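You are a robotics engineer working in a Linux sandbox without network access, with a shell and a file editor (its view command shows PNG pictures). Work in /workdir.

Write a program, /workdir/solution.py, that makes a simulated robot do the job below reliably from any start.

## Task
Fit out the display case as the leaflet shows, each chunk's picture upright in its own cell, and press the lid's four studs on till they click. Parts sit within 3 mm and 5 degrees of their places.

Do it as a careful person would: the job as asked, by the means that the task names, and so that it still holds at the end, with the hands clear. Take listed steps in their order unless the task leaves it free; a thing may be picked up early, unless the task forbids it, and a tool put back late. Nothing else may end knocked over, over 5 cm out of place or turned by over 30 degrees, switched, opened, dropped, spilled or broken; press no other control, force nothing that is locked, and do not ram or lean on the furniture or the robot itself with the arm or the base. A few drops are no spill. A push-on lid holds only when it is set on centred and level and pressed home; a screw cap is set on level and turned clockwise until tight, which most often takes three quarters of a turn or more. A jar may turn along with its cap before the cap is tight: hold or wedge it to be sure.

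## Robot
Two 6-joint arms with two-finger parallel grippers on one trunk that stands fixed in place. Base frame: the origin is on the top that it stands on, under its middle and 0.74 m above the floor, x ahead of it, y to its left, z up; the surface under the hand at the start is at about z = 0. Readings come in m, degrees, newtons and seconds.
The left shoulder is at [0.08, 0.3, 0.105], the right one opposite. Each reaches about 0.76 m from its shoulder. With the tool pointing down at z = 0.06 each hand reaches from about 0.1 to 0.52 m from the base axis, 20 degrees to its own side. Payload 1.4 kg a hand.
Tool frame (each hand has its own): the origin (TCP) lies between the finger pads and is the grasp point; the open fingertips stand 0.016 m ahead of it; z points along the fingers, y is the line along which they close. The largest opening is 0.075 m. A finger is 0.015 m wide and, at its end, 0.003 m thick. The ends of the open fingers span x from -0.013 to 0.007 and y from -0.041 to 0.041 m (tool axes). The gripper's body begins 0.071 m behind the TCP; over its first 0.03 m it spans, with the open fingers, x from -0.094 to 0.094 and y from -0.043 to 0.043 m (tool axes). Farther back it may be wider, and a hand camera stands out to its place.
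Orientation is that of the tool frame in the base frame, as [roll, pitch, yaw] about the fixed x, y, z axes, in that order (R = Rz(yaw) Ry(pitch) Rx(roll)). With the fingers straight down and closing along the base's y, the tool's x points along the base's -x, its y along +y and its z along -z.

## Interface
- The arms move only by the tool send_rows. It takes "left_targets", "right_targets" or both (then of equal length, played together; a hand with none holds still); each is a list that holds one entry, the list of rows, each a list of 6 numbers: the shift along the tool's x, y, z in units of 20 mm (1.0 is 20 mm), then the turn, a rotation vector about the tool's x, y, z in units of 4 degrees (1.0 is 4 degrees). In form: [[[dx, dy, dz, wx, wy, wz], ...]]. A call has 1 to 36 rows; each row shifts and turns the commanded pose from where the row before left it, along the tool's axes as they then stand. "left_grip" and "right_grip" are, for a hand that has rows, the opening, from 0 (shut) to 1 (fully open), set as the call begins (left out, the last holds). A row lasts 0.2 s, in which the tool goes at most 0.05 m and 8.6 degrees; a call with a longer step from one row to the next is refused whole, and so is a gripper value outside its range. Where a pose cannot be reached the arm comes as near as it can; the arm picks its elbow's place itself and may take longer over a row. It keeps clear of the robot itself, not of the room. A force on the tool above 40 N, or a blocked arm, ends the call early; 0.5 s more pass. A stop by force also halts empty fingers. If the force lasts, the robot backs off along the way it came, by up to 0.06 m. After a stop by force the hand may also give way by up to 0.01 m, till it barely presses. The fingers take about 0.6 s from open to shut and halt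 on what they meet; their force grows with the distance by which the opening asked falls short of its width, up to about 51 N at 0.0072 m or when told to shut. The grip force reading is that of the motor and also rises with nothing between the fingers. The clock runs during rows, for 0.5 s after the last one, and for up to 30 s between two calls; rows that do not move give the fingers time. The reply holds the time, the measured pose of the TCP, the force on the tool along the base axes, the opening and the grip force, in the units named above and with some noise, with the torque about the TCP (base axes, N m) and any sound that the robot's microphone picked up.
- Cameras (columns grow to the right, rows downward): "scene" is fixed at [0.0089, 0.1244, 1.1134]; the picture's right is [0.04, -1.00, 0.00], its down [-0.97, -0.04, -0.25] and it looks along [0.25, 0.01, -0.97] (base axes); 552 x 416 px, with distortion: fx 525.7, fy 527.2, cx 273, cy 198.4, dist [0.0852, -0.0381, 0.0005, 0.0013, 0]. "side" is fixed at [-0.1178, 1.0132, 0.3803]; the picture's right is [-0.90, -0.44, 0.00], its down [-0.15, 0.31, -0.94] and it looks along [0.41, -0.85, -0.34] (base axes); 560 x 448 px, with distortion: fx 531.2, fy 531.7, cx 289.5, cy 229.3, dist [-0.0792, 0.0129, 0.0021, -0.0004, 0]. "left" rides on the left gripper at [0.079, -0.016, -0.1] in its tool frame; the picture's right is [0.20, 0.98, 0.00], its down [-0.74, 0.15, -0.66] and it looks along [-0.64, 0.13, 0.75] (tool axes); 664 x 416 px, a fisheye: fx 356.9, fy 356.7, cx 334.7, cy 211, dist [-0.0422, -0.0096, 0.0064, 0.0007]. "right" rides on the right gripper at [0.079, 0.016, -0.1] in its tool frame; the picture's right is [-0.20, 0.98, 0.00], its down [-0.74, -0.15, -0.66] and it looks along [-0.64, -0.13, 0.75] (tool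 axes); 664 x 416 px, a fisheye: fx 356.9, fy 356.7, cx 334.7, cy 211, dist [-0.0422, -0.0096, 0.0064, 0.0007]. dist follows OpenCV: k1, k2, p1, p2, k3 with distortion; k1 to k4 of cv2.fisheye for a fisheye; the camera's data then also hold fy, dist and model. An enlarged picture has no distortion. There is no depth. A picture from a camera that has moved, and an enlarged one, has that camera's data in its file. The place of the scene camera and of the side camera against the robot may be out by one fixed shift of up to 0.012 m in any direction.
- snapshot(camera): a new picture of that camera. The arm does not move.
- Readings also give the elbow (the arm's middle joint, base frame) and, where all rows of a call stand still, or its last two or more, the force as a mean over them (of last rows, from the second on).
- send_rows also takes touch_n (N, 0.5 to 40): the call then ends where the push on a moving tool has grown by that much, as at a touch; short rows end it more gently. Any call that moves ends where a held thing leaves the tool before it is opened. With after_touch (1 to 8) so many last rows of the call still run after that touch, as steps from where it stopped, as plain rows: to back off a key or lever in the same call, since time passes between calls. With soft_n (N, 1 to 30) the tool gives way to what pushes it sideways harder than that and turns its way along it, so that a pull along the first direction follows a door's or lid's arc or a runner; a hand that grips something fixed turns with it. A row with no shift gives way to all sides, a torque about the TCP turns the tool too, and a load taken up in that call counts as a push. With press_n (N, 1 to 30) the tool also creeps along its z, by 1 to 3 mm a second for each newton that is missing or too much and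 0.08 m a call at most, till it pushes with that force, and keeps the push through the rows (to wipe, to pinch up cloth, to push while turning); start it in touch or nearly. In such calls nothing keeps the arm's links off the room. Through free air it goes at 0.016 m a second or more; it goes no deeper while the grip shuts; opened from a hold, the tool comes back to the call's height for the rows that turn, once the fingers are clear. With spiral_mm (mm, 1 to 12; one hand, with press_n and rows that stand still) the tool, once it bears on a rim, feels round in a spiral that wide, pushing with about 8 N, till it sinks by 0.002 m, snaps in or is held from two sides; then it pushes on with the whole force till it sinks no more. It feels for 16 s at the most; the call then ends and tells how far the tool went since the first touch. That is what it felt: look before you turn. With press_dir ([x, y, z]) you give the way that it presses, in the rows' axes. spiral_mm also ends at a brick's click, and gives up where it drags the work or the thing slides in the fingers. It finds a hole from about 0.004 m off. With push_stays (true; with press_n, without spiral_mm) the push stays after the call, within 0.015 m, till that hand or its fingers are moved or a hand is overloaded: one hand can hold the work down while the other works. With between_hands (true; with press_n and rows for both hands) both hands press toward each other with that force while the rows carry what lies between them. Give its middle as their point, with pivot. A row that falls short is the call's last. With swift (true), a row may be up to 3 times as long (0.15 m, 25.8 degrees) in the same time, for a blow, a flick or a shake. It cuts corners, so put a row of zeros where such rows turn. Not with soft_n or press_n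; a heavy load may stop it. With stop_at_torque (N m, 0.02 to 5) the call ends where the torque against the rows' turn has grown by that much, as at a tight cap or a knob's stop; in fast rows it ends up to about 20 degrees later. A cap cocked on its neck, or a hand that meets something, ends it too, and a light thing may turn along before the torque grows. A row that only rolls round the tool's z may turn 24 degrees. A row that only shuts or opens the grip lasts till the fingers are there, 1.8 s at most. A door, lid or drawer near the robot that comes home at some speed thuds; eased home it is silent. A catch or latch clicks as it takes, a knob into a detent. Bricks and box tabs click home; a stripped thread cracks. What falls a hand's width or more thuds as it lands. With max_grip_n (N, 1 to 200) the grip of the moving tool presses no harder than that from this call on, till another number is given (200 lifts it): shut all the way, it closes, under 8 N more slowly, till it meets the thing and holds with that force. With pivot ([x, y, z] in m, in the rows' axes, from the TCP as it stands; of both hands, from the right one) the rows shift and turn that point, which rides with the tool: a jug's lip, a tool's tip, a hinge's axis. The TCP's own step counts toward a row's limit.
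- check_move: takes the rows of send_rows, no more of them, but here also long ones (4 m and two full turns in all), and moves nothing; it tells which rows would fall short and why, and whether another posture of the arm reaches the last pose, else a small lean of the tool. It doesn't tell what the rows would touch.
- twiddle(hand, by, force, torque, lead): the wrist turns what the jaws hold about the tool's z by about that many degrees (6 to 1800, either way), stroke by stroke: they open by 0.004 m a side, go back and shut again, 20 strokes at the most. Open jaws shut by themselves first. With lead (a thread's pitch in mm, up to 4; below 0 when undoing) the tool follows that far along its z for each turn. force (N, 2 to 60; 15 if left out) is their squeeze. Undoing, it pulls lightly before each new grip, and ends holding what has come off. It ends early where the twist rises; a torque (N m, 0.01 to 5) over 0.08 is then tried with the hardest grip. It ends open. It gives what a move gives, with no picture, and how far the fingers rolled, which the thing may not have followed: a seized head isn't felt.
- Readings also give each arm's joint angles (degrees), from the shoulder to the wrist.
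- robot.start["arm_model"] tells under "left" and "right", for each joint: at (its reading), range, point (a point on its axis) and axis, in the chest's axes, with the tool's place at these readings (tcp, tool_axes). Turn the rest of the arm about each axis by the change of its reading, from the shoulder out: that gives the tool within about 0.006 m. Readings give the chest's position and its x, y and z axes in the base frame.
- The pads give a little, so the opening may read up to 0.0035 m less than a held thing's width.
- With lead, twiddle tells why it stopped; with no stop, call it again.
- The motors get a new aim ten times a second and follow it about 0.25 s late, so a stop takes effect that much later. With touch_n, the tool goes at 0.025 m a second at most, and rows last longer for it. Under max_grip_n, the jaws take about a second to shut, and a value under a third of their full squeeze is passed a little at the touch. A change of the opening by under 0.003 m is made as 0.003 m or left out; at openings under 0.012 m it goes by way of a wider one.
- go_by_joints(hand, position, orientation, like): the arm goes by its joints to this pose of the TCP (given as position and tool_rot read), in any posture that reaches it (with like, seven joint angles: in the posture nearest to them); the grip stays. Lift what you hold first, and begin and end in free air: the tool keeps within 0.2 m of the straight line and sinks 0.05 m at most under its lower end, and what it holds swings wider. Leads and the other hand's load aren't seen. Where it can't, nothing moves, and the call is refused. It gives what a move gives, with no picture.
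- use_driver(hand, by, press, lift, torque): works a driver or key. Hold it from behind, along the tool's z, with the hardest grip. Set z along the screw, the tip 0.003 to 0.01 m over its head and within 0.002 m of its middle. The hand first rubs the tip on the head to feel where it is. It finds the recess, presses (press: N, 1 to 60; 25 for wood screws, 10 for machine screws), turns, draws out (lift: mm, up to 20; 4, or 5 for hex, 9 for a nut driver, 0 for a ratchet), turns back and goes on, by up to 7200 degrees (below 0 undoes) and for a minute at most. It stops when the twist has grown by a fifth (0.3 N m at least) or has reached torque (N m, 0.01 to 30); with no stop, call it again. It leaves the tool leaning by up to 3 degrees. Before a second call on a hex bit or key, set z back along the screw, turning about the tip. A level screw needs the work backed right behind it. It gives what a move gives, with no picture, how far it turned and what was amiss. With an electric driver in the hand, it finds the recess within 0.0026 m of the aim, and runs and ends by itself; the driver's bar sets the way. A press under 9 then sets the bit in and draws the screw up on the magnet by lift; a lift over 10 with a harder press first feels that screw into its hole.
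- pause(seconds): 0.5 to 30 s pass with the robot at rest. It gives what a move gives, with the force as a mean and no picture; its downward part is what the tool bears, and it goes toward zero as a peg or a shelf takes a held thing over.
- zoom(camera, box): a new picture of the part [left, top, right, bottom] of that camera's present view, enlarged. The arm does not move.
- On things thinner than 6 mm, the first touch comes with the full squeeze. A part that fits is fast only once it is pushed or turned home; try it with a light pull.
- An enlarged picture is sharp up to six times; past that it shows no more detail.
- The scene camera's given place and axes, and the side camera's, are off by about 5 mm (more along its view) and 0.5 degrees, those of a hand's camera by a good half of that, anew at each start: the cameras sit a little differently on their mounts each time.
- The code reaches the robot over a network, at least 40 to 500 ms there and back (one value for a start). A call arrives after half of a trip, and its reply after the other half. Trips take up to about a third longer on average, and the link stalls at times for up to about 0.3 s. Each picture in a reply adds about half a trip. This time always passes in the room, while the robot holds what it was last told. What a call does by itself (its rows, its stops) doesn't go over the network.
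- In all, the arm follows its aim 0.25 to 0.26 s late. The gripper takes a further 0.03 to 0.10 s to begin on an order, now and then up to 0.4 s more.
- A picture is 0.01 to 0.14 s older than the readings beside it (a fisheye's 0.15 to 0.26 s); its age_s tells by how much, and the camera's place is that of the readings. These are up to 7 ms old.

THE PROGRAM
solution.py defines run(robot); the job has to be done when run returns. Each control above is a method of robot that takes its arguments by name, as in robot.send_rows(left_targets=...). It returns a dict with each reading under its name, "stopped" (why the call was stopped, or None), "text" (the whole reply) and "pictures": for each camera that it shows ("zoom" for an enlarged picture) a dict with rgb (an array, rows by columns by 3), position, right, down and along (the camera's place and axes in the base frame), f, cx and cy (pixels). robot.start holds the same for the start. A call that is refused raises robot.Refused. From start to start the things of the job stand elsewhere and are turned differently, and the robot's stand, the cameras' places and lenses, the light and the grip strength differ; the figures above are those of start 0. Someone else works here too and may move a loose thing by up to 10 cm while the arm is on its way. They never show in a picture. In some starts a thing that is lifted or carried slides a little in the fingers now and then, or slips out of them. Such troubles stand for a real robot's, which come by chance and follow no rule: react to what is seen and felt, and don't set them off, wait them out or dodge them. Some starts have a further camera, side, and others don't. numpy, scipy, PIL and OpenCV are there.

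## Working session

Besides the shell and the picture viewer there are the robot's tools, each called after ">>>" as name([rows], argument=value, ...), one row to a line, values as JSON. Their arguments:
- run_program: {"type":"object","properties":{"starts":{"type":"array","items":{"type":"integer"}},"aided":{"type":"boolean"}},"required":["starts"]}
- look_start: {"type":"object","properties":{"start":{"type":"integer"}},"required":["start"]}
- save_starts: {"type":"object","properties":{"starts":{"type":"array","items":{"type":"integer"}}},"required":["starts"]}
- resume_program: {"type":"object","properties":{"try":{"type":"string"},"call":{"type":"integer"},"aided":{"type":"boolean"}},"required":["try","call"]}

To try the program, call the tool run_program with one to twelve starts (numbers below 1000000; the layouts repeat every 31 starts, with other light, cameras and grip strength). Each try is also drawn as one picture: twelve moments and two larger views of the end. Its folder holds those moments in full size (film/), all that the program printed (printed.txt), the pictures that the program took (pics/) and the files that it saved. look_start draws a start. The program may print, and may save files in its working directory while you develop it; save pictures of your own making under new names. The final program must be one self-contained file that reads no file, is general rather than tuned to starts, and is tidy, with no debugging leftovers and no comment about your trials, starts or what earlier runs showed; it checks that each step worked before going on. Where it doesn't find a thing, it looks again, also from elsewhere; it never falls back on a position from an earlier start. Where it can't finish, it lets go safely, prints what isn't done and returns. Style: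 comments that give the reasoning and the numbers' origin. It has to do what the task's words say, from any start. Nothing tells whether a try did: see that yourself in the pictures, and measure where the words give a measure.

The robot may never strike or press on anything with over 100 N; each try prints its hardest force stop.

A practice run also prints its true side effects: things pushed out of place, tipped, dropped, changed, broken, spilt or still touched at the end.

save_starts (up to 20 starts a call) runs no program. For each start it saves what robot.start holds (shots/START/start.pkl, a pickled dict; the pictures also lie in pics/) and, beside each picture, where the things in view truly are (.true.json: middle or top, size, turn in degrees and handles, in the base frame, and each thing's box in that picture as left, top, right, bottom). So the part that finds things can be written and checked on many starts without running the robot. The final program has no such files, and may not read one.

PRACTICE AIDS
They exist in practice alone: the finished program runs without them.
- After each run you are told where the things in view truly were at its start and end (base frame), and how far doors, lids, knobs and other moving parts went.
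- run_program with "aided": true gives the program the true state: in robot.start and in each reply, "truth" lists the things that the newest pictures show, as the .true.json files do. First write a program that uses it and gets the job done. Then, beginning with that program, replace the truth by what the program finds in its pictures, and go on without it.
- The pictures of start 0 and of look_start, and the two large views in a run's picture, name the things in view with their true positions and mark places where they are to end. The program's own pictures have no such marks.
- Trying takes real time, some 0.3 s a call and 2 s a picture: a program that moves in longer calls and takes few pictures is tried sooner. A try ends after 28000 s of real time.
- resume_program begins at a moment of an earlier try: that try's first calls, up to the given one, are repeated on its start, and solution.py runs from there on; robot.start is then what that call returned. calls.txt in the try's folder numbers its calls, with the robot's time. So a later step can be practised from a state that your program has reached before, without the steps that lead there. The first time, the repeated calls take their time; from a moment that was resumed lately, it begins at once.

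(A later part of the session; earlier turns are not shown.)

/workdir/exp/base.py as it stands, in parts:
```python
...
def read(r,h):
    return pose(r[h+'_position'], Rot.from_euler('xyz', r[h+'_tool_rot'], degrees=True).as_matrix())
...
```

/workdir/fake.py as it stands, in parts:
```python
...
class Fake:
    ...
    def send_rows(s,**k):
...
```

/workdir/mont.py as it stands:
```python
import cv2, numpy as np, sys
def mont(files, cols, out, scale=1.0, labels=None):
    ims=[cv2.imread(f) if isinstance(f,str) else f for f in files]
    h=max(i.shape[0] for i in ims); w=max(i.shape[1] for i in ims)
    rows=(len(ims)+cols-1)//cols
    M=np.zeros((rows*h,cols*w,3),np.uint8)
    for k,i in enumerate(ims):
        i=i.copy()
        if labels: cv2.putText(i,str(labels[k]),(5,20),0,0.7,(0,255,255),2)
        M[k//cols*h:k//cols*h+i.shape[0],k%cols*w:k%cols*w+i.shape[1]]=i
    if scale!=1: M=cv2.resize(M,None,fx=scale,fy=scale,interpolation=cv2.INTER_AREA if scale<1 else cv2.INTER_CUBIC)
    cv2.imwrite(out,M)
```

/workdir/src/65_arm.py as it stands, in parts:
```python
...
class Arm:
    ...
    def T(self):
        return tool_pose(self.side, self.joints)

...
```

```bash
cd /workdir && sed -n '/^class Stud(/,$p' src/80_parts.py; grep -n "STUD\b" src/40_models.py | head; sed -n 1,70p src/55_hand.py
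```

```text
class Stud(RoundPart):
    stencil, level, reach, pitch, enough, depth = staticmethod(brass_stencil), 0.008, 0.024, 2 * MM, 0.45, 0.02
    upright = Lie(STUD, (0.012, 0.018), 0.032, *grip_set([(yaw, 0) for yaw in range(0, 360, 15)], range(-30, 56, 5), 4))
    on_side, on_head = (Tipped(STUD, angle, (0.012, 0.018), 0.032) for angle in (90, 180))
    cornered = Cornered(STUD, (0.012, 0.022), 0.025)

    @property
    def seats(self):
        return [self.seat @ standing(0, 0, yaw * DEG) for yaw in range(0, 360, 15)]

    def could_be(self, picture, T, share, others):
        """So small an outline also fits many a corner of other things, but a stud is brassy and stands by itself."""
        brassy = brass_like(tint(picture.sample(picture.pixel(carry(T, STUD.spread_points(0.6, 4 * MM)))))).mean()
        alone = all(shape.clearance(place, carry(T, STUD.middle[None]))[0] > 0.012 for shape, place in others)
        return brassy > 0.2 and (self.handled or (alone and (picture.camera == "scene" or share > 0.75)))


266:STUD, PIN = Turned([(8, 0), (8, 13), (5, 16)]), Turned([(2.5, 0), (2.5, 10), (1.7, 11.5)])
# ---------------------------------------------------------------- the hand
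# Tool frame, millimetres. A finger's edge toward the camera is straight; the other one slants.
# Each level: z, x of the slanting edge, thickness.

FINGER_LEVELS = [(15.5, -5.5, 3), (-12, -31, 8), (-34, -51, 17), (-47, -92, 23), (-55, -92, 26)]
FINGER_EDGE, WIDEST = 7, 0.075
MOUNTS = {"left": nudge([0.079, -0.016, -0.1, -0.5997, -0.488, 1.3039]),        # the cameras, as designed
          "right": nudge([0.079, 0.016, -0.1, -0.515, -0.6326, 1.69])}


def finger_corners(gap, side, extra=0.0):
    """A finger's four corners at each level, grown by extra millimetres."""
    inner = gap / 2 / MM
    return np.array([box((x - 1.4 * extra, FINGER_EDGE + extra),
                         (side * (inner - extra / 2), side * (inner + thickness + extra)), (z + extra,))
                     for z, x, thickness in FINGER_LEVELS])


@functools.lru_cache(None)
def hand_shape(gap):
    pieces = [box((-95, 10), (-50, 50), (-86, -51)), box((-75, -14), (-30, 30), (-190, -86)),
              box((66, 104), (-34, 34), (-128, -93)), box((-14, 70), (-22, 22), (-140, -105))]
    for side in -1, 1:
        levels = finger_corners(gap, side, 1.2)
        pieces += [np.vstack(pair) for pair in zip(levels, levels[1:])]
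    return Shape([(points, HIDING) for points in pieces])


def hand_balls(side, gap):
    """The hand as balls (x, y, z, radius): bare points on the fingers' ends, with room to spare elsewhere."""
    balls = [(0.085, MOUNTS[side][1, 3], -0.11, 0.019), (0.05, 0, -0.12, 0.016), (0.015, 0, -0.125, 0.016)]
    balls += [(x, y, -0.069, 0.024) for x in (-0.08, -0.043, -0.006) for y in (-0.033, 0, 0.033)]
    balls += [(-0.0445, 0, z, 0.036) for z in (-0.11, -0.14, -0.17)]
    for finger in -1, 1:
        levels = finger_corners(gap, finger)
        for k, radius, count in (0, 0.0, 7), (1, 2 * MM, 3), (2, 5 * MM, 3):
            points = np.linspace(levels[k], levels[k + 1], count)[k > 0:].reshape(-1, 3)
            balls += [(*point, radius) for point in points]
    return np.array(balls)


def limb_balls(side, q):
    """Upper arm, forearm and wrist motors as balls: centres (... x n x 3) and radii."""
    joints = skeleton(side, q)
    motor = joints[..., 3, :] + (about(2, q[..., 0]) @ about(1, q[..., 1:4].sum(-1)))[..., 0] * -0.065
    shares = np.array([(1 - far, far, 0) for far in (0.2, 0.4, 0.6, 0.8, 1)] + [(0, 1 - far, far) for far in (0.3, 0.65, 1)])
    centres = [shares @ joints[..., :3, :], motor[..., None, :], (motor + joints[..., 2, :] - joints[..., 3, :])[..., None, :]]
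    return np.concatenate(centres, -2), np.array([0.034, 0.036, 0.036, 0.04, 0.07, 0.06, 0.05, 0.045, 0.045, 0.025])


class FingerOutline:
    """The open fingers as their own camera sees them; fitting it tells how the camera sits on the hand."""

    roughness = Shape.roughness

    def __init__(self, gap):
        g = gap / 2 / MM
        strokes = [((7, g + 20.34, -42), (7, g + 10.32, -18)), ((7, g + 6.81, -7), (7, g + 3.44, 12)),
                   ((7, g + 2.2, 15.48), (7, g + 0.5, 15.48)), ((-10.32, g, 10), (-38.51, g + 1.5, -22))]
        one = np.vstack([line(np.array(a) * MM, np.array(b) * MM, pitch * MM)
                         for (a, b), pitch in zip(strokes, (1.9, 1.4, 0.4, 1.9))])
        self.edges = np.vstack([one, one * [1, -1, 1, 1, -1, 1]])
        self.steps = np.outer(np.repeat([1, -1], len(one)), [-0.05, -0.2, 0.6])

    def outline(self, picture, T, others):
        _, uv, normal = edge_pixels(picture, T, self.edges)
        keep = picture.inside(uv)
        return self.edges[keep, :3], normal[keep], self.steps[keep]
```

```bash
cd /workdir && cat build.sh; cp solution.py sol_e5_039.py; cat > solution.py <<'E'
import numpy as np
from scipy.spatial.transform import Rotation as Rot
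def run(robot):
    r=robot.start
    def show(t,r): print(t,np.round(np.array(r['left_position'])*1000,1),r['left_tool_rot'],r['left_contact_force'],r.get('heard'),r.get('stopped'),r['clock'])
    show('start',r)
    R=Rot.from_euler('xyz',r['left_tool_rot'],degrees=True).as_matrix()
    d=R.T@[0,0,-1]
    for k in range(9):
        r=robot.send_rows(left_targets=[[list(d*0.05)+[0,0,0]]*5+[[0]*6]*2]); show(5*(k+1),r)
        if r['stopped']: break
    for k in range(5):
        r=robot.send_rows(left_targets=[[list(-d*0.1)+[0,0,0]]*5+[[0]*6]*2]); show(-10*(k+1),r)
E
sed -n '470,476p' runs/039_start93/calls.txt
```

```text
#!/bin/bash
# build.sh final | exp-name
cd /workdir
if [ "$1" = final ]; then cat src/*.py | grep -v '^ *trace(' > ${2:-solution.py}; python -m py_compile ${2:-solution.py}
else cat src/*.py exp/trace.py exp/$1.py > solution.py; python -m py_compile solution.py; fi
470 1063.3 s send_rows
471 1063.6 s snapshot
472 1066.0 s send_rows
473 1068.2 s send_rows
474 1070.3 s send_rows
475 1072.6 s send_rows
476 1074.5 s send_rows
```

```bash
cd /workdir && sed -n '455,466p' runs/039_start93/calls.txt
```

```text
455 1033.5 s send_rows
456 1033.8 s snapshot
457 1034.2 s zoom
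458 1036.0 s send_rows
459 1038.2 s send_rows
460 1040.5 s send_rows
461 1042.6 s send_rows
462 1044.8 s send_rows
463 1046.8 s send_rows
464 1049.2 s send_rows
465 1049.4 s snapshot
466 1054.9 s send_rows
```

>>> resume_program(try="039_start93", call=473, aided=true)

```text
start 93: the program ran to its end; ended at 1092 s after 11 calls; force stops 1, the hardest at 41 N; side effects: none; picture: runs/040_start93/film.png
truly, at the start (base frame, m): display case middle [0.363, 0.103, 0.024], turned -176.0 degrees; long divider middle [0.249, 0.432, 0.019], turned -110.0 degrees; short divider middle [0.159, 0.465, 0.019], turned -110.0 degrees; short divider middle [0.189, 0.454, 0.019], turned -110.0 degrees; short divider middle [0.219, 0.443, 0.019], turned -110.0 degrees; red painted chunk middle [0.191, 0.226, 0.01], turned -88.0 degrees; yellow painted chunk middle [0.093, 0.0, 0.01], turned 175.0 degrees; blue painted chunk middle [0.348, -0.129, 0.01], turned 149.0 degrees; pink painted chunk middle [0.434, 0.325, 0.01], turned 30.0 degrees; green painted chunk middle [0.15, -0.174, 0.01], turned 97.0 degrees; black painted chunk middle [0.329, -0.037, 0.01], turned 19.0 degrees; orange painted chunk middle [0.321, -0.21, 0.01], turned -28.0 degrees; purple painted chunk middle [0.228, -0.159, 0.01], turned 4.0 degrees; clear lid middle [0.559, -0.132, 0.012], turned -2.0 degrees; press stud middle [0.098, 0.561, 0.008], turned 155.0 degrees; press stud middle [0.407, 0.451, 0.008], turned -112.0 degrees
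truly, at the end (base frame, m): display case middle [0.365, 0.101, 0.024], turned -177.0 degrees; long divider middle [0.365, 0.102, 0.022], turned -177.0 degrees; short divider middle [0.297, 0.098, 0.022], turned 93.0 degrees; short divider middle [0.433, 0.105, 0.022], turned 93.0 degrees; short divider middle [0.365, 0.102, 0.022], turned 93.0 degrees; red painted chunk middle [0.467, 0.075, 0.018], turned -178.0 degrees; yellow painted chunk middle [0.4, 0.073, 0.018], turned -177.0 degrees; blue painted chunk middle [0.333, 0.069, 0.018], turned -177.0 degrees; pink painted chunk middle [0.264, 0.066, 0.018], turned -177.0 degrees; green painted chunk middle [0.465, 0.137, 0.018], turned -177.0 degrees; black painted chunk middle [0.398, 0.134, 0.018], turned -177.0 degrees; orange painted chunk middle [0.33, 0.131, 0.018], turned -177.0 degrees; purple painted chunk middle [0.263, 0.128, 0.018], turned -177.0 degrees; clear lid middle [0.365, 0.102, 0.048], turned 3.0 degrees; press stud middle [0.507, 0.043, 0.05], turned 126.0 degrees; press stud middle [0.407, 0.451, 0.008], turned -112.0 degrees
start [512.6  37.4  62.6] [177.1, -26.9, -85.0] [-1.5, 6.4, 22.5] None None 1068.2
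5 [511.5  37.7  60.6] [176.5, -27.5, -84.8] [-2.7, 6.3, 24.7] None None 1070.3
10 [511.2  37.3  57.1] [176.6, -27.8, -84.9] [-3.7, 7.2, 24.7] None None 1072.6
15 [510.9  36.8  54.9] [176.5, -28.5, -84.9] [-4.2, 8.5, 27.3] None None 1074.7
20 [510.9  36.3  54.4] [176.5, -29.6, -84.9] [-3.5, 9.6, 30.6] None None 1076.9
25 [511.   34.9  53.4] [176.5, -30.9, -85.1] [-4.7, 11.0, 32.2] None None 1079.1
30 [510.9  28.7  65.6] [176.2, -35.1, -85.4] [0.1, -0.6, 4.7] None stopped in row 6 (left hand): the force on the tool passed its limit at 41 N (the readings are from after the stop); the commanded pose is now the measured one 1080.9
-10 [512.3  32.   67.6] [176.5, -33.3, -85.3] [-1.1, -1.3, 0.4] None None 1083.1
-20 [511.5  35.6  73. ] [175.8, -32.2, -84.6] [-0.8, -0.4, -1.3] None None 1085.3
-30 [511.2  36.7  82. ] [175.8, -32.1, -84.6] [1.4, -0.3, -0.5] None None 1087.4
-40 [510.9  37.2  91.5] [175.7, -32.1, -84.5] [0.0, 0.4, -1.9] None None 1089.6
-50 [511.4  38.3 102.7] [175.8, -32.1, -84.5] [-0.4, 0.2, -0.7] None None 1091.8
```

```bash
cd /workdir && grep -n "def log" -A8 exp/trace.py | head -30; grep -n "CALLS\|ncall" exp/trace.py | head; awk '{print $4}' runs/039_start97/calls.txt | sort | uniq -c; tail -1 runs/039_start97/calls.txt; grep -c " send " runs/039_start97/log.txt
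```

```text
6:def log(*a):
7-    with open('log.txt','a') as f: print('%4d %3d'%(time.time()-_st['t0'],_st['calls']),*a,file=f)
8-def trace(kind,*a):
9-    if time.time()-_st['t0']>LIMIT: raise TimeoutError('too long')
10-    if kind=='send':
11-        side,n,opt,r=a; _st['calls']+=1; _st['truth']=r.get('truth',_st.get('truth'))
12-        extra=[l for l in r['text'].split('\n') if not l.startswith(('left_','right_','clock','chest','left joints','right joints'))]
13-        log('  send',side[0],n,{k:(round(v,2) if isinstance(v,float) else v) for k,v in opt.items() if k!='press_dir'},np.array(r[side+'_position'])/MM,'F',r.get(side+'_mean force',r[side+'_contact_force']),'gap',r[side+'_finger_gap'],r['stopped'] or '',*extra)
14-    elif kind=='overview':
     13 check_move
    357 send_rows
    171 snapshot
     41 zoom
582 1156.9 s send_rows
357
```

```bash
cd /workdir && cat > cn.sh <<'E'
#!/bin/bash
# cn.sh run logcall -> number in calls.txt
awk -v n=$2 '$4!="check_move"{c++} c==n{print; exit}' runs/$1/calls.txt
E
chmod +x cn.sh; ./cn.sh 039_start97 468; cat > solution.py <<'E'
import numpy as np
from scipy.spatial.transform import Rotation as Rot
def run(robot):
    r=robot.start
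    def show(t,r): print(t,np.round(np.array(r['left_position'])*1000,1),r['left_tool_rot'],r['left_contact_force'],r['left_ft_torque'],r['left_finger_gap'],r.get('heard') or '',r.get('stopped') or '',r['clock'])
    show('start',r)
    R=Rot.from_euler('xyz',r['left_tool_rot'],degrees=True).as_matrix()
    d=list(R.T@[0,0,-1]); still=[[[0]*6]*7]
    for f in 7.14,2.55,2.55:
        try: r=robot.send_rows(left_targets=still,press_n=f,press_dir=d,soft_n=1); show(f,r)
        except robot.Refused as e: print(e)
    r=robot.send_rows(left_targets=still,left_grip=0.43); show('open',r)
E
```

```text
477 1009.6 s send_rows
```

>>> resume_program(try="039_start97", call=477, aided=true)

```text
start 97: the program ran to its end; ended at 1018 s after 4 calls; force stops 0; side effects: none; picture: runs/041_start97/film.png
truly, at the start (base frame, m): display case middle [0.281, 0.072, 0.024], turned 0.0 degrees; long divider middle [0.338, 0.357, 0.019], turned -90.0 degrees; short divider middle [0.242, 0.357, 0.019], turned -90.0 degrees; short divider middle [0.274, 0.357, 0.019], turned -90.0 degrees; short divider middle [0.306, 0.357, 0.019], turned -90.0 degrees; red painted chunk middle [0.181, -0.285, 0.01], turned 78.0 degrees; yellow painted chunk middle [0.294, -0.105, 0.01], turned -62.0 degrees; blue painted chunk middle [0.178, -0.457, 0.01], turned 153.0 degrees; pink painted chunk middle [0.304, -0.382, 0.01], turned 127.0 degrees; green painted chunk middle [0.352, -0.516, 0.01], turned 100.0 degrees; black painted chunk middle [0.283, -0.169, 0.01], turned -16.0 degrees; orange painted chunk middle [0.277, -0.536, 0.01], turned 30.0 degrees; purple painted chunk middle [0.174, -0.165, 0.01], turned -126.0 degrees; clear lid middle [0.559,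 -0.336, 0.012], turned 129.0 degrees; press stud middle [0.304, 0.182, 0.008], turned -127.0 degrees; press stud middle [0.446, 0.234, 0.008], turned 18.0 degrees
truly, at the end (base frame, m): display case middle [0.283, 0.066, 0.024], turned -1.0 degrees; long divider middle [0.283, 0.066, 0.022], turned -1.0 degrees; short divider middle [0.351, 0.064, 0.022], turned -91.0 degrees; short divider middle [0.215, 0.068, 0.022], turned -92.0 degrees; short divider middle [0.283, 0.066, 0.022], turned -92.0 degrees; red painted chunk middle [0.182, 0.102, 0.018], turned -2.0 degrees; yellow painted chunk middle [0.251, 0.098, 0.018], turned -2.0 degrees; blue painted chunk middle [0.317, 0.094, 0.018], turned -2.0 degrees; pink painted chunk middle [0.387, 0.09, 0.018], turned -1.0 degrees; green painted chunk middle [0.18, 0.041, 0.018], turned -2.0 degrees; black painted chunk middle [0.249, 0.038, 0.018], turned 0.0 degrees; orange painted chunk middle [0.316, 0.036, 0.018], turned -2.0 degrees; purple painted chunk middle [0.384, 0.029, 0.018], turned -3.0 degrees; clear lid middle [0.284, 0.065, 0.048], turned 179.0 degrees; press stud middle [0.304, 0.182, 0.008], turned -127.0 degrees; press stud middle [0.424, 0.128, 0.048], turned 3.0 degrees
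start [419.6 143.3  50.5] [-178.5, -1.4, 46.8] [-3.2, -0.9, 18.8] [-0.31, 0.01, -0.02] 0.0147 snap  1009.6
7.14 [419.7 143.1  51.6] [-178.7, -1.2, 46.9] [-1.3, -0.5, 11.5] [-0.22, -0.08, -0.05] 0.0147   1011.7
2.55 [422.9 134.9  55.5] [-179.7, -0.4, 46.3] [-1.3, -0.5, 3.9] [-0.06, 0.0, -0.03] 0.015   1013.7
2.55 [422.9 135.   55.7] [-179.7, -0.4, 46.3] [-1.9, 0.1, 1.8] [-0.03, -0.03, 0.0] 0.015   1015.7
open [419.4 137.1  55. ] [-178.6, -0.2, 46.3] [-1.0, 0.0, 0.2] [-0.05, -0.01, -0.03] 0.0318   1017.8
```

```bash
cd /workdir && python3 - <<'E'
s=open('solution.py').read()
s=s[:s.index("    for f in")]+'''    r=robot.send_rows(left_targets=still,press_n=7.14,press_dir=d); show(7,r)
    r=robot.send_rows(left_targets=still,press_n=2.55,press_dir=d,left_grip=0.019/0.075); show(2,r)
    r=robot.send_rows(left_targets=still,left_grip=0.43); show('open',r)
'''
open('solution.py','w').write(s)
E
```

```text
(no output)
```

>>> resume_program(try="039_start97", call=477, aided=true)

```text
start 97: the program ran to its end; ended at 1016 s after 3 calls; force stops 0; side effects: case lid is still touched; picture: runs/042_start97/film.png
truly, at the start (base frame, m): display case middle [0.281, 0.072, 0.024], turned 0.0 degrees; long divider middle [0.338, 0.357, 0.019], turned -90.0 degrees; short divider middle [0.242, 0.357, 0.019], turned -90.0 degrees; short divider middle [0.274, 0.357, 0.019], turned -90.0 degrees; short divider middle [0.306, 0.357, 0.019], turned -90.0 degrees; red painted chunk middle [0.181, -0.285, 0.01], turned 78.0 degrees; yellow painted chunk middle [0.294, -0.105, 0.01], turned -62.0 degrees; blue painted chunk middle [0.178, -0.457, 0.01], turned 153.0 degrees; pink painted chunk middle [0.304, -0.382, 0.01], turned 127.0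 degrees; green painted chunk middle [0.352, -0.516, 0.01], turned 100.0 degrees; black painted chunk middle [0.283, -0.169, 0.01], turned -16.0 degrees; orange painted chunk middle [0.277, -0.536, 0.01], turned 30.0 degrees; purple painted chunk middle [0.174, -0.165, 0.01], turned -126.0 degrees; clear lid middle [0.559, -0.336, 0.012], turned 129.0 degrees; press stud middle [0.304, 0.182, 0.008], turned -127.0 degrees; press stud middle [0.446, 0.234, 0.008], turned 18.0 degrees
truly, at the end (base frame, m): display case middle [0.281, 0.073, 0.024], turned 0.0 degrees; long divider middle [0.281, 0.073, 0.022], turned 0.0 degrees; short divider middle [0.349, 0.073, 0.022], turned -90.0 degrees; short divider middle [0.213, 0.073, 0.022], turned -90.0 degrees; short divider middle [0.281, 0.073, 0.022], turned -90.0 degrees; red painted chunk middle [0.18, 0.105, 0.018], turned 0.0 degrees; yellow painted chunk middle [0.248, 0.104, 0.018], turned 0.0 degrees; blue painted chunk middle [0.314, 0.103, 0.018], turned 0.0 degrees; pink painted chunk middle [0.382, 0.104, 0.018], turned 0.0 degrees; green painted chunk middle [0.18, 0.042, 0.018], turned 0.0 degrees; black painted chunk middle [0.248, 0.042, 0.018], turned 1.0 degrees; orange painted chunk middle [0.315, 0.043, 0.018], turned -1.0 degrees; purple painted chunk middle [0.382, 0.042, 0.018], turned 0.0 degrees; clear lid middle [0.282, 0.073, 0.048], turned -180.0 degrees; press stud middle [0.304, 0.182, 0.008], turned -127.0 degrees; press stud middle [0.42, 0.138, 0.048], turned 5.0 degrees
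start [419.6 143.3  50.5] [-178.5, -1.4, 46.8] [-3.2, -0.9, 18.8] [-0.31, 0.01, -0.02] 0.0147 snap  1009.6
7 [419.8 143.   51.6] [-178.5, -1.0, 46.9] [-3.0, 1.7, 7.5] [-0.3, -0.13, -0.08] 0.0147   1011.5
2 [419.1 143.8  52.4] [-178.0, -1.0, 47.0] [-2.1, 0.8, 3.3] [0.01, 0.01, -0.04] 0.0189   1013.7
open [416.6 145.4  52.6] [-177.4, -1.1, 47.1] [0.0, -0.3, 4.9] [-0.01, -0.03, -0.01] 0.0318   1015.9
```

```bash
cd /workdir && for r in 028_start25 032_start6 037_start85 039_start87 035_start55; do echo == $r; grep -B22 -m1 "the case was not" runs/$r/log.txt | grep "fit#.*case\|SETB\|plan\|FOUND\|found" | sed 's/ sd .*//; s/  */ /g' | cut -c1-130 | tail -12; done
```

```text
== 028_start25
1420 469 plan stud 4 at [ 0.63 0.6 -0. ] taking 4.49 direct 6.59 left tilt 45 None
1444 479 fit#321 case left 1 share 0.41 n 364 d [ 0.35 -0.22 -0.52 -0.07 -0.36 0.08]
1445 479 fit#322 case left 1 share 0.45 n 391 d [ 0.5 0.3 -0.99 -0.16 -0.85 -0.57]
1445 479 fit#323 case left 1 share 0.41 n 360 d [-24.77 25.96 -0.71 -0.04 -0.32 4.59]
1445 479 fit#324 case left 1 share 0.18 n 161 d [-17.71 4.36 0.32 -0.05 0.09 2.85]
1446 479 fit#325 case left 1 share 0.20 n 164 d [-26.7 -7.84 -0.06 -0.1 -0.03 -6.95]
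1446 479 fit#326 case left 1 share 0.35 n 145 d [ 4.18 -0.69 1.7 -0.04 0.19 0.9 ]
1446 479 fit#327 case left 1 share 0.33 n 121 d [ 7.04 -1.11 1.62 -0.06 0.17 0.78]
1446 479 fit#328 case left 1 share 0.44 n 48 d [-10.7 18.64 -0.27 -0.02 -0.02 1.38]
1450 480 fit#329 case scene 1 share 0.90 n 618 d [ 0.09 -0.14 0.08 -0. -0.01 0.6 ]
1450 480 fit#330 case scene 1 share 0.00 n 0 d [0. 0. 0. 0. 0. 0.]
1450 480 SETBACK#2 the case was not where it had been @ install place bring see_both sight
== 032_start6
1625 492 fit#305 case left 1 share 0.89 n 51 d [-0.64 -0.46 0.06 -0.04 -0.19 -0.13]
1625 492 fit#306 case left 1 share 0.81 n 48 d [-4.97 -4.64 -6.49 -1.83 4.66 -0.04]
1625 492 fit#307 case left 1 share 0.39 n 87 d [-17.97 -1.96 0.22 0.1 0.03 -0.77]
1628 493 fit#308 case scene 1 share 0.00 n 0 d [0. 0. 0. 0. 0. 0.]
1628 493 fit#309 case scene 1 share 0.43 n 73 d [-16.64 1.09 -0.08 -0.02 -0. 0.58]
1628 493 fit#310 case scene 1 share 0.40 n 33 d [ 2.69 3.65 -0.12 -0. -0.02 0.12]
1628 493 fit#311 case scene 1 share 0.00 n 0 d [0. 0. 0. 0. 0. 0.]
1628 493 fit#312 case scene 1 share 0.46 n 24 d [-1.18 17.17 -0.12 -0. 0. -0.85]
1628 493 fit#313 case scene 1 share 0.22 n 87 d [ -1.19 -17.47 0.08 0.02 0. -0.94]
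1638 495 fit#314 case left 1 share 0.93 n 512 d [-3.93 -3.26 0.68 -0.04 -0.49 0.86]
1638 495 fit#315 case left 1 share 0.04 n 2 d [ 12.33 -10.02 -0.29 0.03 0.03 0.97]
1638 495 SETBACK#5 the case was not where it had been @ install place click_on line_up see_both sight
== 037_start85
1251 452 fit#305 case right 1 share 0.11 n 79 d [-10.57 16.01 -0.14 -0.03 -0.03 2.25]
1251 452 fit#306 case right 1 share 0.25 n 55 d [-3.29 8.74 -0.37 -0.03 -0.08 -0.11]
1251 452 fit#307 case right 1 share 0.20 n 173 d [-10.48 1.14 -1.05 -0.05 -0.18 0.2 ]
1254 453 fit#308 case scene 1 share 0.25 n 10 d [ 0. -4.75 0.03 0. -0. 5.02]
1254 453 fit#309 case scene 1 share 0.51 n 95 d [-12.5 -2.97 -0.07 -0. 0. -1.99]
1254 453 fit#310 case scene 1 share 0.12 n 21 d [-2.07 4.22 0. -0. 0.01 -2.73]
1254 453 fit#311 case scene 1 share 0.17 n 88 d [-5.91 4.4 -0.23 -0.01 -0.03 1.36]
1254 453 fit#312 case scene 1 share 0.05 n 15 d [-1.09 3.91 -0.01 -0. 0. 1.99]
1254 453 fit#313 case scene 1 share 0.08 n 41 d [ 2.45 -0.88 -0.01 0. 0. 0.69]
1264 455 fit#314 case right 1 share 0.88 n 787 d [ 0.21 1.99 -2.39 -0.12 -0.58 -1.22]
1264 455 fit#315 case right 1 share 0.79 n 601 d [-2.93 0.77 -3.43 -0.08 -0.57 -1.25]
1264 455 SETBACK#2 the case was not where it had been @ install place slot_in see_both sight
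== 039_start87
1279 484 plan stud 4 at [ 0.63 0.6 -0. ] taking 4.44 direct 6.53 left tilt 45 None
1305 495 fit#340 case left 1 share 0.46 n 409 d [-1.03 -0.08 -0.53 -0.3 -0.15 0.1 ]
1305 495 fit#341 case left 1 share 0.52 n 462 d [-0.54 0.19 -0.86 -0.45 -0.56 -0.4 ]
1306 495 fit#342 case left 1 share 0.47 n 415 d [-21.23 27.17 -0.91 -0.2 -0.28 4.59]
1306 495 fit#343 case left 1 share 0.19 n 177 d [-15.1 1.54 -0.19 0.04 -0.06 -0.26]
1306 495 fit#344 case left 1 share 0.18 n 142 d [-23. -7.9 0.1 0.01 0.01 -6.51]
1306 495 fit#345 case left 1 share 0.40 n 165 d [17.1 -0.7 1.15 -0.06 0.17 -2.03]
1306 495 fit#346 case left 1 share 0.19 n 122 d [ 3.23 -0.4 -0.44 -0.08 -0.03 1.95]
1306 495 fit#347 case left 1 share 0.41 n 55 d [-18.37 31.36 -0.13 -0.01 -0.03 1.85]
1309 496 fit#348 case scene 1 share 0.79 n 837 d [-0.73 0.82 0.04 0.01 0.01 0.83]
1309 496 fit#349 case scene 1 share 0.63 n 591 d [7.02 0.49 0.12 0.01 0.02 0.82]
1309 496 SETBACK#3 the case was not where it had been @ install place bring see_both sight
== 035_start55
 159 63 plan lid at [ 0.32 -0.02 0.03] taking 0.00 direct 0.00 right tilt 1 None
 161 65 fit#49 case right 1 share 0.42 n 95 d [ 1. -0.3 5.64 -0.47 -0.4 0.48]
 161 65 fit#50 case right 1 share 0.43 n 97 d [ 0.05 -0.35 5.92 -0.44 -0.63 0.45]
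 161 65 fit#51 case right 1 share 0.28 n 66 d [-7.77 26.37 2.16 -0.28 -0.08 2.28]
 161 65 fit#52 case right 1 share 0.21 n 81 d [-5.45 2.79 -4.02 -0.49 0.33 0.38]
 161 65 fit#53 case right 1 share 0.00 n 0 d [0. 0. 0. 0. 0. 0.]
 161 65 fit#54 case right 1 share 0.00 n 0 d [0. 0. 0. 0. 0. 0.]
 161 65 fit#55 case right 1 share 0.40 n 91 d [-7.79 1.47 5.04 -0.51 -0.3 -0.06]
 162 65 fit#56 case right 1 share 0.04 n 1 d [-0.52 5.85 0.14 -0.02 -0. 0.01]
 166 67 fit#57 case scene 1 share 0.66 n 476 d [ 3.4 -1.43 0.24 -0.01 0.01 -0.39]
 166 67 fit#58 case scene 1 share 0.29 n 208 d [0.61 0.93 0.48 0.01 0.01 1.03]
 166 67 SETBACK#1 the case was not where it had been @ install place fetch take sight_part sight
```

```bash
cd /workdir && ls exp; grep -n "state" -A6 exp/trace.py | head -50; cat exp/e6.py 2>/dev/null | head -30; ls runs/039_start88/pics | sed -n '1p;$p'; ls runs/039_start88/pics | wc -l
```

```text
base.py
e1.py
e10.py
e11.py
e12.py
e13.py
e2.py
e3.py
e4.py
e5.py
e6.py
e7.py
e8.py
e9.py
trace.py
58:    pickle.dump({'S':S,'cov':job.belief.cov,'mat':job.mat,'truth':_st.get('truth')},open('state%d.pkl'%_st['dumps'],'wb'))
59-def tr(name): return [(t['centre'],t['yaw'],t['tilt']) for t in _st['truth'] or [] if t['name'].startswith(name)]
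def run(robot):
    job=Job(robot); job.mat=np.array([[-1,-1],[1,1.]]); rng=np.random.default_rng(int(abs(robot.start['left_position'][0]*1e6+robot.start['left_position'][2]*1e4)))
    arm=job.arms[0]; job.park(job.arms[1]); arm.grip(0.052); out=[]
    t0=time.time()
    while len(out)<700 and time.time()-t0<400:
        c=BASES['left'][:2] if rng.random()<0.7 else np.array([0,0.0])
        r=rng.uniform(0.06,0.17); a=rng.uniform(-np.pi,np.pi)
        T=standing(c[0]+r*np.cos(a),c[1]+r*np.sin(a),rng.uniform(-np.pi,np.pi),rng.choice([0.02,0.02,0.05,0.1]))@pose(R=about(1,np.pi-rng.uniform(-50,50)*DEG)@about(0,rng.choice([0,0,1])*rng.uniform(-20,20)*DEG))
        if np.isinf(arm.strain(T)): continue
        q=joints_for('left',T); room=job.clearance(arm,q[None],0.052)[0]
        if room<-0.02: continue
        Ts=tool_pose('left',np.linspace(arm.q,q,13)); Ts[0]=arm.command
        rows=[(as_six(inverse(A)@B)/arm.ROW).tolist() for A,B in zip(Ts,Ts[1:])]
        try: r=robot.check_move(left_targets=[rows]); out.append((q,r['text']))
        except robot.Refused as e: out.append((q,'REF'+str(e)))
    pickle.dump((arm.q,out,r),open('cm.pkl','wb'))
000_left.json
785_left.png
476
```

```bash
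cd /workdir && sed -n 40,58p exp/trace.py; cat exp/e7.py | head -30; head -30 exp/e8.py; cat dev.py | head -40; ./cn.sh 039_start88 472
```

```text
        ims=[]
        for pic in pics:
            im=np.ascontiguousarray((255*(np.clip(pic.rgb[...,::-1],0,255)/255)**0.75).astype('uint8'))
            for T,col in ((guess,(0,0,255)),(fit.T,(0,255,255))):
                if isinstance(thing.shape,Chunk): X=np.vstack([circle(.0135,.019,30),line((-.007,-.0106,.019),(.007,-.0106,.019),2*MM)[:,:3]])
                else: X=thing.shape.outline(pic,T,others)[0] if T is fit.T else thing.shape.corners
                for uv in pic.project(carry(T,X)): cv2.circle(im,tuple(np.int32(np.clip(uv,-1e4,1e4)*16)),9,col,-1,cv2.LINE_AA,4)
            if pic.width>700:
                c=np.clip(pic.project(fit.T[:3,3]).astype(int)-[300,220],0,[pic.width-600,pic.height-440]); im=im[c[1]:c[1]+440,c[0]:c[0]+600]
            ims.append(cv2.imencode('.jpg',im,[1,88])[1])
        with open('fits.pkl','ab') as f: pickle.dump((_st['n'],thing.name,ims,[getattr(p,'n',0) if p.width<700 else -1 for p in pics],guess,fit.T,cov,[({k:getattr(getattr(s,'knob',s),k) for k in ('faces','materials','middle','radius')} if s is not LID else None,T) for s,T in others if length(carry(T,s.middle)-fit.T[:3,3])<s.radius+thing.shape.radius+.15],fit.share),f)
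    else: log(kind,*a)
def dump(job):
    M=job.belief.members; idx=lambda m: None if m is None else -1 if m is job.belief else M.index(m)
    S=[{k:(idx(v) if k in('parent','load') else v) for k,v in m.__dict__.items() if k in('parent','load','local','error','q','gap','known','fitted','command','reading','handled','shunned')} for m in M]
    for s,m in zip(S,M):
        if getattr(m,'lie',None): s['lie_name']=[k for k in ('upright','flat','on_side','on_head','cornered') if getattr(m,k,0) is m.lie][0]
    _st['dumps']=_st.get('dumps',0)+1
    pickle.dump({'S':S,'cov':job.belief.cov,'mat':job.mat,'truth':_st.get('truth')},open('state%d.pkl'%_st['dumps'],'wb'))
import traceback
def run(robot):
    try:
        job=Job(robot); job.persist(job.survey); job.persist(job.find_front); rng=np.random.default_rng(int(time.time()))
        for part in job.dividers: job.persist(job.install,part)
        for part in job.studs+job.chunks:
            try:
                arm,grip,spot=job.plan(part); job.take(arm,part,grip)
                T=(spot if spot is not None else standing(*(part.site.T@part.seat)[:2,3],yaw_of(part.T)))@inverse(part.local); T=over(T,0.02)
                if np.isinf(arm.strain(T)): T=shifted(arm.T,0.05*unit((BASES[arm.side]+[.25,0,0]-arm.T[:3,3])*[1,1,0]))
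                cs=arm.commands_along(job.route(arm,joints_for(arm.side,T),arm.gap),0.04); k=rng.integers(1,max(2,len(cs)-3))
                arm.send(cs[:k]); p=arm.T[:3,3]; arm.send(cs[k:],arm.gap+0.006); arm.load=None; part.known=False; part.stand(part.T,.1,1.)
                log('DROP',part.name,p)
            except Setback as e:
                log('SETBACK',e); job.back_off()
                for a in job.arms:
                    if a.load: a.grip(.06); a.load.known=False; a.load.stand(a.load.T,.1,1.); a.load=None
        for a in job.arms: job.park(a,carry(job.case.T,box((-150,0,150),(-150,0,150),(0,))))
        m=job.sharp_scene(); d=dict(m.__dict__); d['rgb']=np.clip(m.rgb,0,255).astype('uint8')
        r=robot.snapshot(camera='scene'); _st['truth']=r['truth']; dump(job); pickle.dump(d,open('end.pkl','wb'))
        for t in r['truth']: log('END',t['name'],np.round(t['centre'],3),t['tilt'])
        log('DONE')
    except Exception: log(traceback.format_exc())
import traceback
def old(job,arm,size,rows,sink=0.0):
    part, poses = arm.load, []
    for k in range(1, rows + 1):
        one, other, lengthwise = size * min((k + 3) / 16, 1, (rows - k) / 4) * np.sin(np.array([1.57, 1.1, 0.45]) * k)
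        change = standing(lengthwise, (one + other) / 2, (one - other) / (2 * part.shape.high[0]), -sink * (k / rows) ** 0.6)
        poses.append(part.T @ change @ inverse(part.local))
    job.case.loosen([MM, MM, 0], [0, 0, 0.3 * DEG])
    return arm.commands_near(poses)
# row, x, height A, height B, swing A, swing B
KEYS=np.array([(0,0,6,6,0,0),(4,2.5,2,12,0,0),(9,2.5,-2,9,.3,0),(15,2.5,-3,8,1,0),(24,2.5,-4,7,1,0),(28,2,-7,6,.3,0),(35,-3,-7,6,.3,0),(38,-3.5,-7,2,0,0),(43,-4,-7,-2,0,.3),(49,-4,-7,-3,0,1),(58,-4,-7,-4,0,1),(64,-1,-8,-8,0,0)])
def two(job,arm,seat,size,end):
    part=arm.load; half=part.shape.high[0]; poses=[]
    for k in range(1,65):
        x,a,b,sa,sb=(np.interp(k,KEYS[:,0],c) for c in KEYS.T[1:])
        sa,sb=np.array([sa,sb])*size*np.sin(1.25*k)
        ch=standing(end*x*MM,(sa+sb)/2,end*(sb-sa)/2/half,DIVIDER_HEIGHT+(a+b)/2*MM)@pose(R=about(1,end*(a-b)*MM/2/half))
        poses.append(job.tool_at(part,seat@ch))
    job.case.loosen([MM, MM, 0], [0, 0, 0.3 * DEG])
    return arm.commands_near(poses)
def run(robot):
    try:
        job=Job(robot); job.persist(job.survey); job.persist(job.find_front)
        for part in job.dividers[:3]:
            part.known=True; job.regroup(); arm=job.persist(job.fetch,part); seat=job.bring(arm)
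            off=lambda:(as_six(inverse(seat)@inverse(job.case.T)@part.T)/U_).round(1)
            near=-np.sign(inverse(part.local)[0,3])
            for v in 'NFONFO':
              try:
                job.line_up(arm,seat,0.034,1.2*MM); o0=off()
import glob,pickle,sys,json,time
import numpy as np
np.set_printoptions(precision=4, suppress=True, linewidth=200)
def trace(*a): pass
for _f in sorted(glob.glob('/workdir/src/*.py')): exec(compile(open(_f).read(),_f,'exec'))
from mont import mont
U=U_=np.r_[[MM]*3,[DEG]*3]
def draw(pic,shape,T,others=(),z=2,im=None,col=None):
    if im is None: im=cv2.resize((255*(pic.rgb[...,::-1]/255)**0.75).astype('uint8'),None,fx=z,fy=z,interpolation=cv2.INTER_CUBIC)
    if isinstance(shape,Chunk): X=np.vstack([circle(.0135,.019,40),line((-.007,-.0106,.019),(.007,-.0106,.019),MM)[:,:3]]); st=np.ones((len(X),1))
    else: X,n,st=shape.outline(pic,T,others)
    for uv,s in zip(pic.project(carry(T,X)),st):
        cv2.circle(im,tuple(np.int32(((uv+.5)*z-.5)*16)),12,col or ((0,255,255) if s.any() else (255,255,0)),-1,cv2.LINE_AA,4)
    return im
484 1098.7 s send_rows
```

```bash
cd /workdir && grep -ln "state" exp/*.py *.py | grep -v sol; grep -n "dump(" exp/trace.py | cut -c1-160; cat exp/base.py | head -30; head -20 exp/e11.py
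```

```text
exp/trace.py
st.py
16:        pickle.dump({'start':job.robot.start,'q':[x.q for x in job.arms],'mos':d,'mat':job.mat},open('over.pkl','wb'))
18:        dump(a[1])
34:            with open('meas.pkl','ab') as f: pickle.dump(dict(n=_st['n'],name=thing.name,side=arm.side,q=arm.q,load=arm.load and arm.load.name,held=job.hand_
50:        with open('fits.pkl','ab') as f: pickle.dump((_st['n'],thing.name,ims,[getattr(p,'n',0) if p.width<700 else -1 for p in pics],guess,fit.T,cov,[({k:ge
52:def dump(job):
58:    pickle.dump({'S':S,'cov':job.belief.cov,'mat':job.mat,'truth':_st.get('truth')},open('state%d.pkl'%_st['dumps'],'wb'))
import numpy as np, pickle, time
from scipy.spatial.transform import Rotation as Rot
np.set_printoptions(precision=4, suppress=True, linewidth=200)
def pose(p, R):
    T=np.eye(4); T[:3,:3]=R; T[:3,3]=p; return T
def read(r,h):
    return pose(r[h+'_position'], Rot.from_euler('xyz', r[h+'_tool_rot'], degrees=True).as_matrix())
def down(p,yaw=0,tilt=0):
    return pose(p,(Rot.from_euler('z',yaw,degrees=True)*Rot.from_euler('y',-tilt,degrees=True)*Rot.from_euler('xyz',[180,0,180],degrees=True)).as_matrix())
def rows(A,B,step=0.03,ang=7):
    rv=Rot.from_matrix(A[:3,:3].T@B[:3,:3]).as_rotvec()
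    d=B[:3,3]-A[:3,3]
    n=int(max(1,np.ceil(np.linalg.norm(d)/step),np.ceil(np.degrees(np.linalg.norm(rv))/ang)))
    out=[]
    for k in range(n):
        R=A[:3,:3]@Rot.from_rotvec(rv*k/n).as_matrix()
        out.append(list(R.T@d/n/0.02)+list(np.degrees(rv)/n/4))
    return [[float(x) for x in r] for r in out]
class Arm:
    def __init__(s,robot,h):
        s.robot=robot; s.h=h; s.r=robot.start; s.cmd=read(s.r,h); s.log=[]
    def go(s,T,step=0.03,ang=7,pad=0,tag='',**kw):
        R=rows(s.cmd,T,step,ang)+[[0]*6]*pad
        if 'grip' in kw: kw[s.h+'_grip']=kw.pop('grip')
        t=time.time()
        for i in range(0,len(R),36):
            s.r=s.robot.send_rows(**{s.h+'_targets':[R[i:i+36]]},**kw)
        s.cmd=T.copy(); M=read(s.r,s.h)
        log(tag,'cmd',T[:3,3],'err mm',np.round((M[:3,3]-T[:3,3])*1e3,1),'rot',np.round(Rot.from_matrix(M[:3,:3]@T[:3,:3].T).as_rotvec(degrees=True),1),'F',s.r[s.h+'_contact_force'],'q',s.r[s.h+'_joint angles'],'gap',s.r[s.h+'_finger_gap'],s.r['stopped'],'t %.1f'%s.r['clock'])
        return s.r
import traceback
def run(robot):
    job=Job(robot)
    try:
        job.persist(job.survey); job.persist(job.find_front)
        stud=job.studs[1]; seat=job.persist(lambda: job.bring(job.fetch(stud))); arm=job.hand_of(stud)
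        rng=np.random.default_rng(1); k=0
        for off in (2,3,4):
          for rep in range(2):
            for method in ('s3','s6','w4','w6'):
                arm.move(job.tool_at(stud, seat, 0.028)); job.see_both(arm)
                job.line_up(arm, seat, 0.013, 0.5*MM)
                way=(inverse(stud.site.T)@arm.T)[:3,0]*[1,1,0]; way=unit(way)*off*MM*(1 if rep else -1)
                arm.settle(job.tool_at(stud, shifted(seat,way), 0.012))
                job.press(arm,3); h0=job.height_over(stud,seat); t0=time.time(); o0=as_six(inverse(seat)@inverse(stud.site.T)@stud.T)/U_
                if h0>5*MM:
                    if method[0]=='s': job.press(arm,8,spiral_mm=int(method[1]))
                    else:
                        n=np.arange(1,34); r=int(method[1])*MM*np.minimum((n+8)/36,(33-n)/4).clip(0,1)
                        job.press(arm,3,arm.commands_near([shifted(arm.T,[a*np.cos(b),a*np.sin(b),0]) for a,b in zip(r,n*1.0)]))
```

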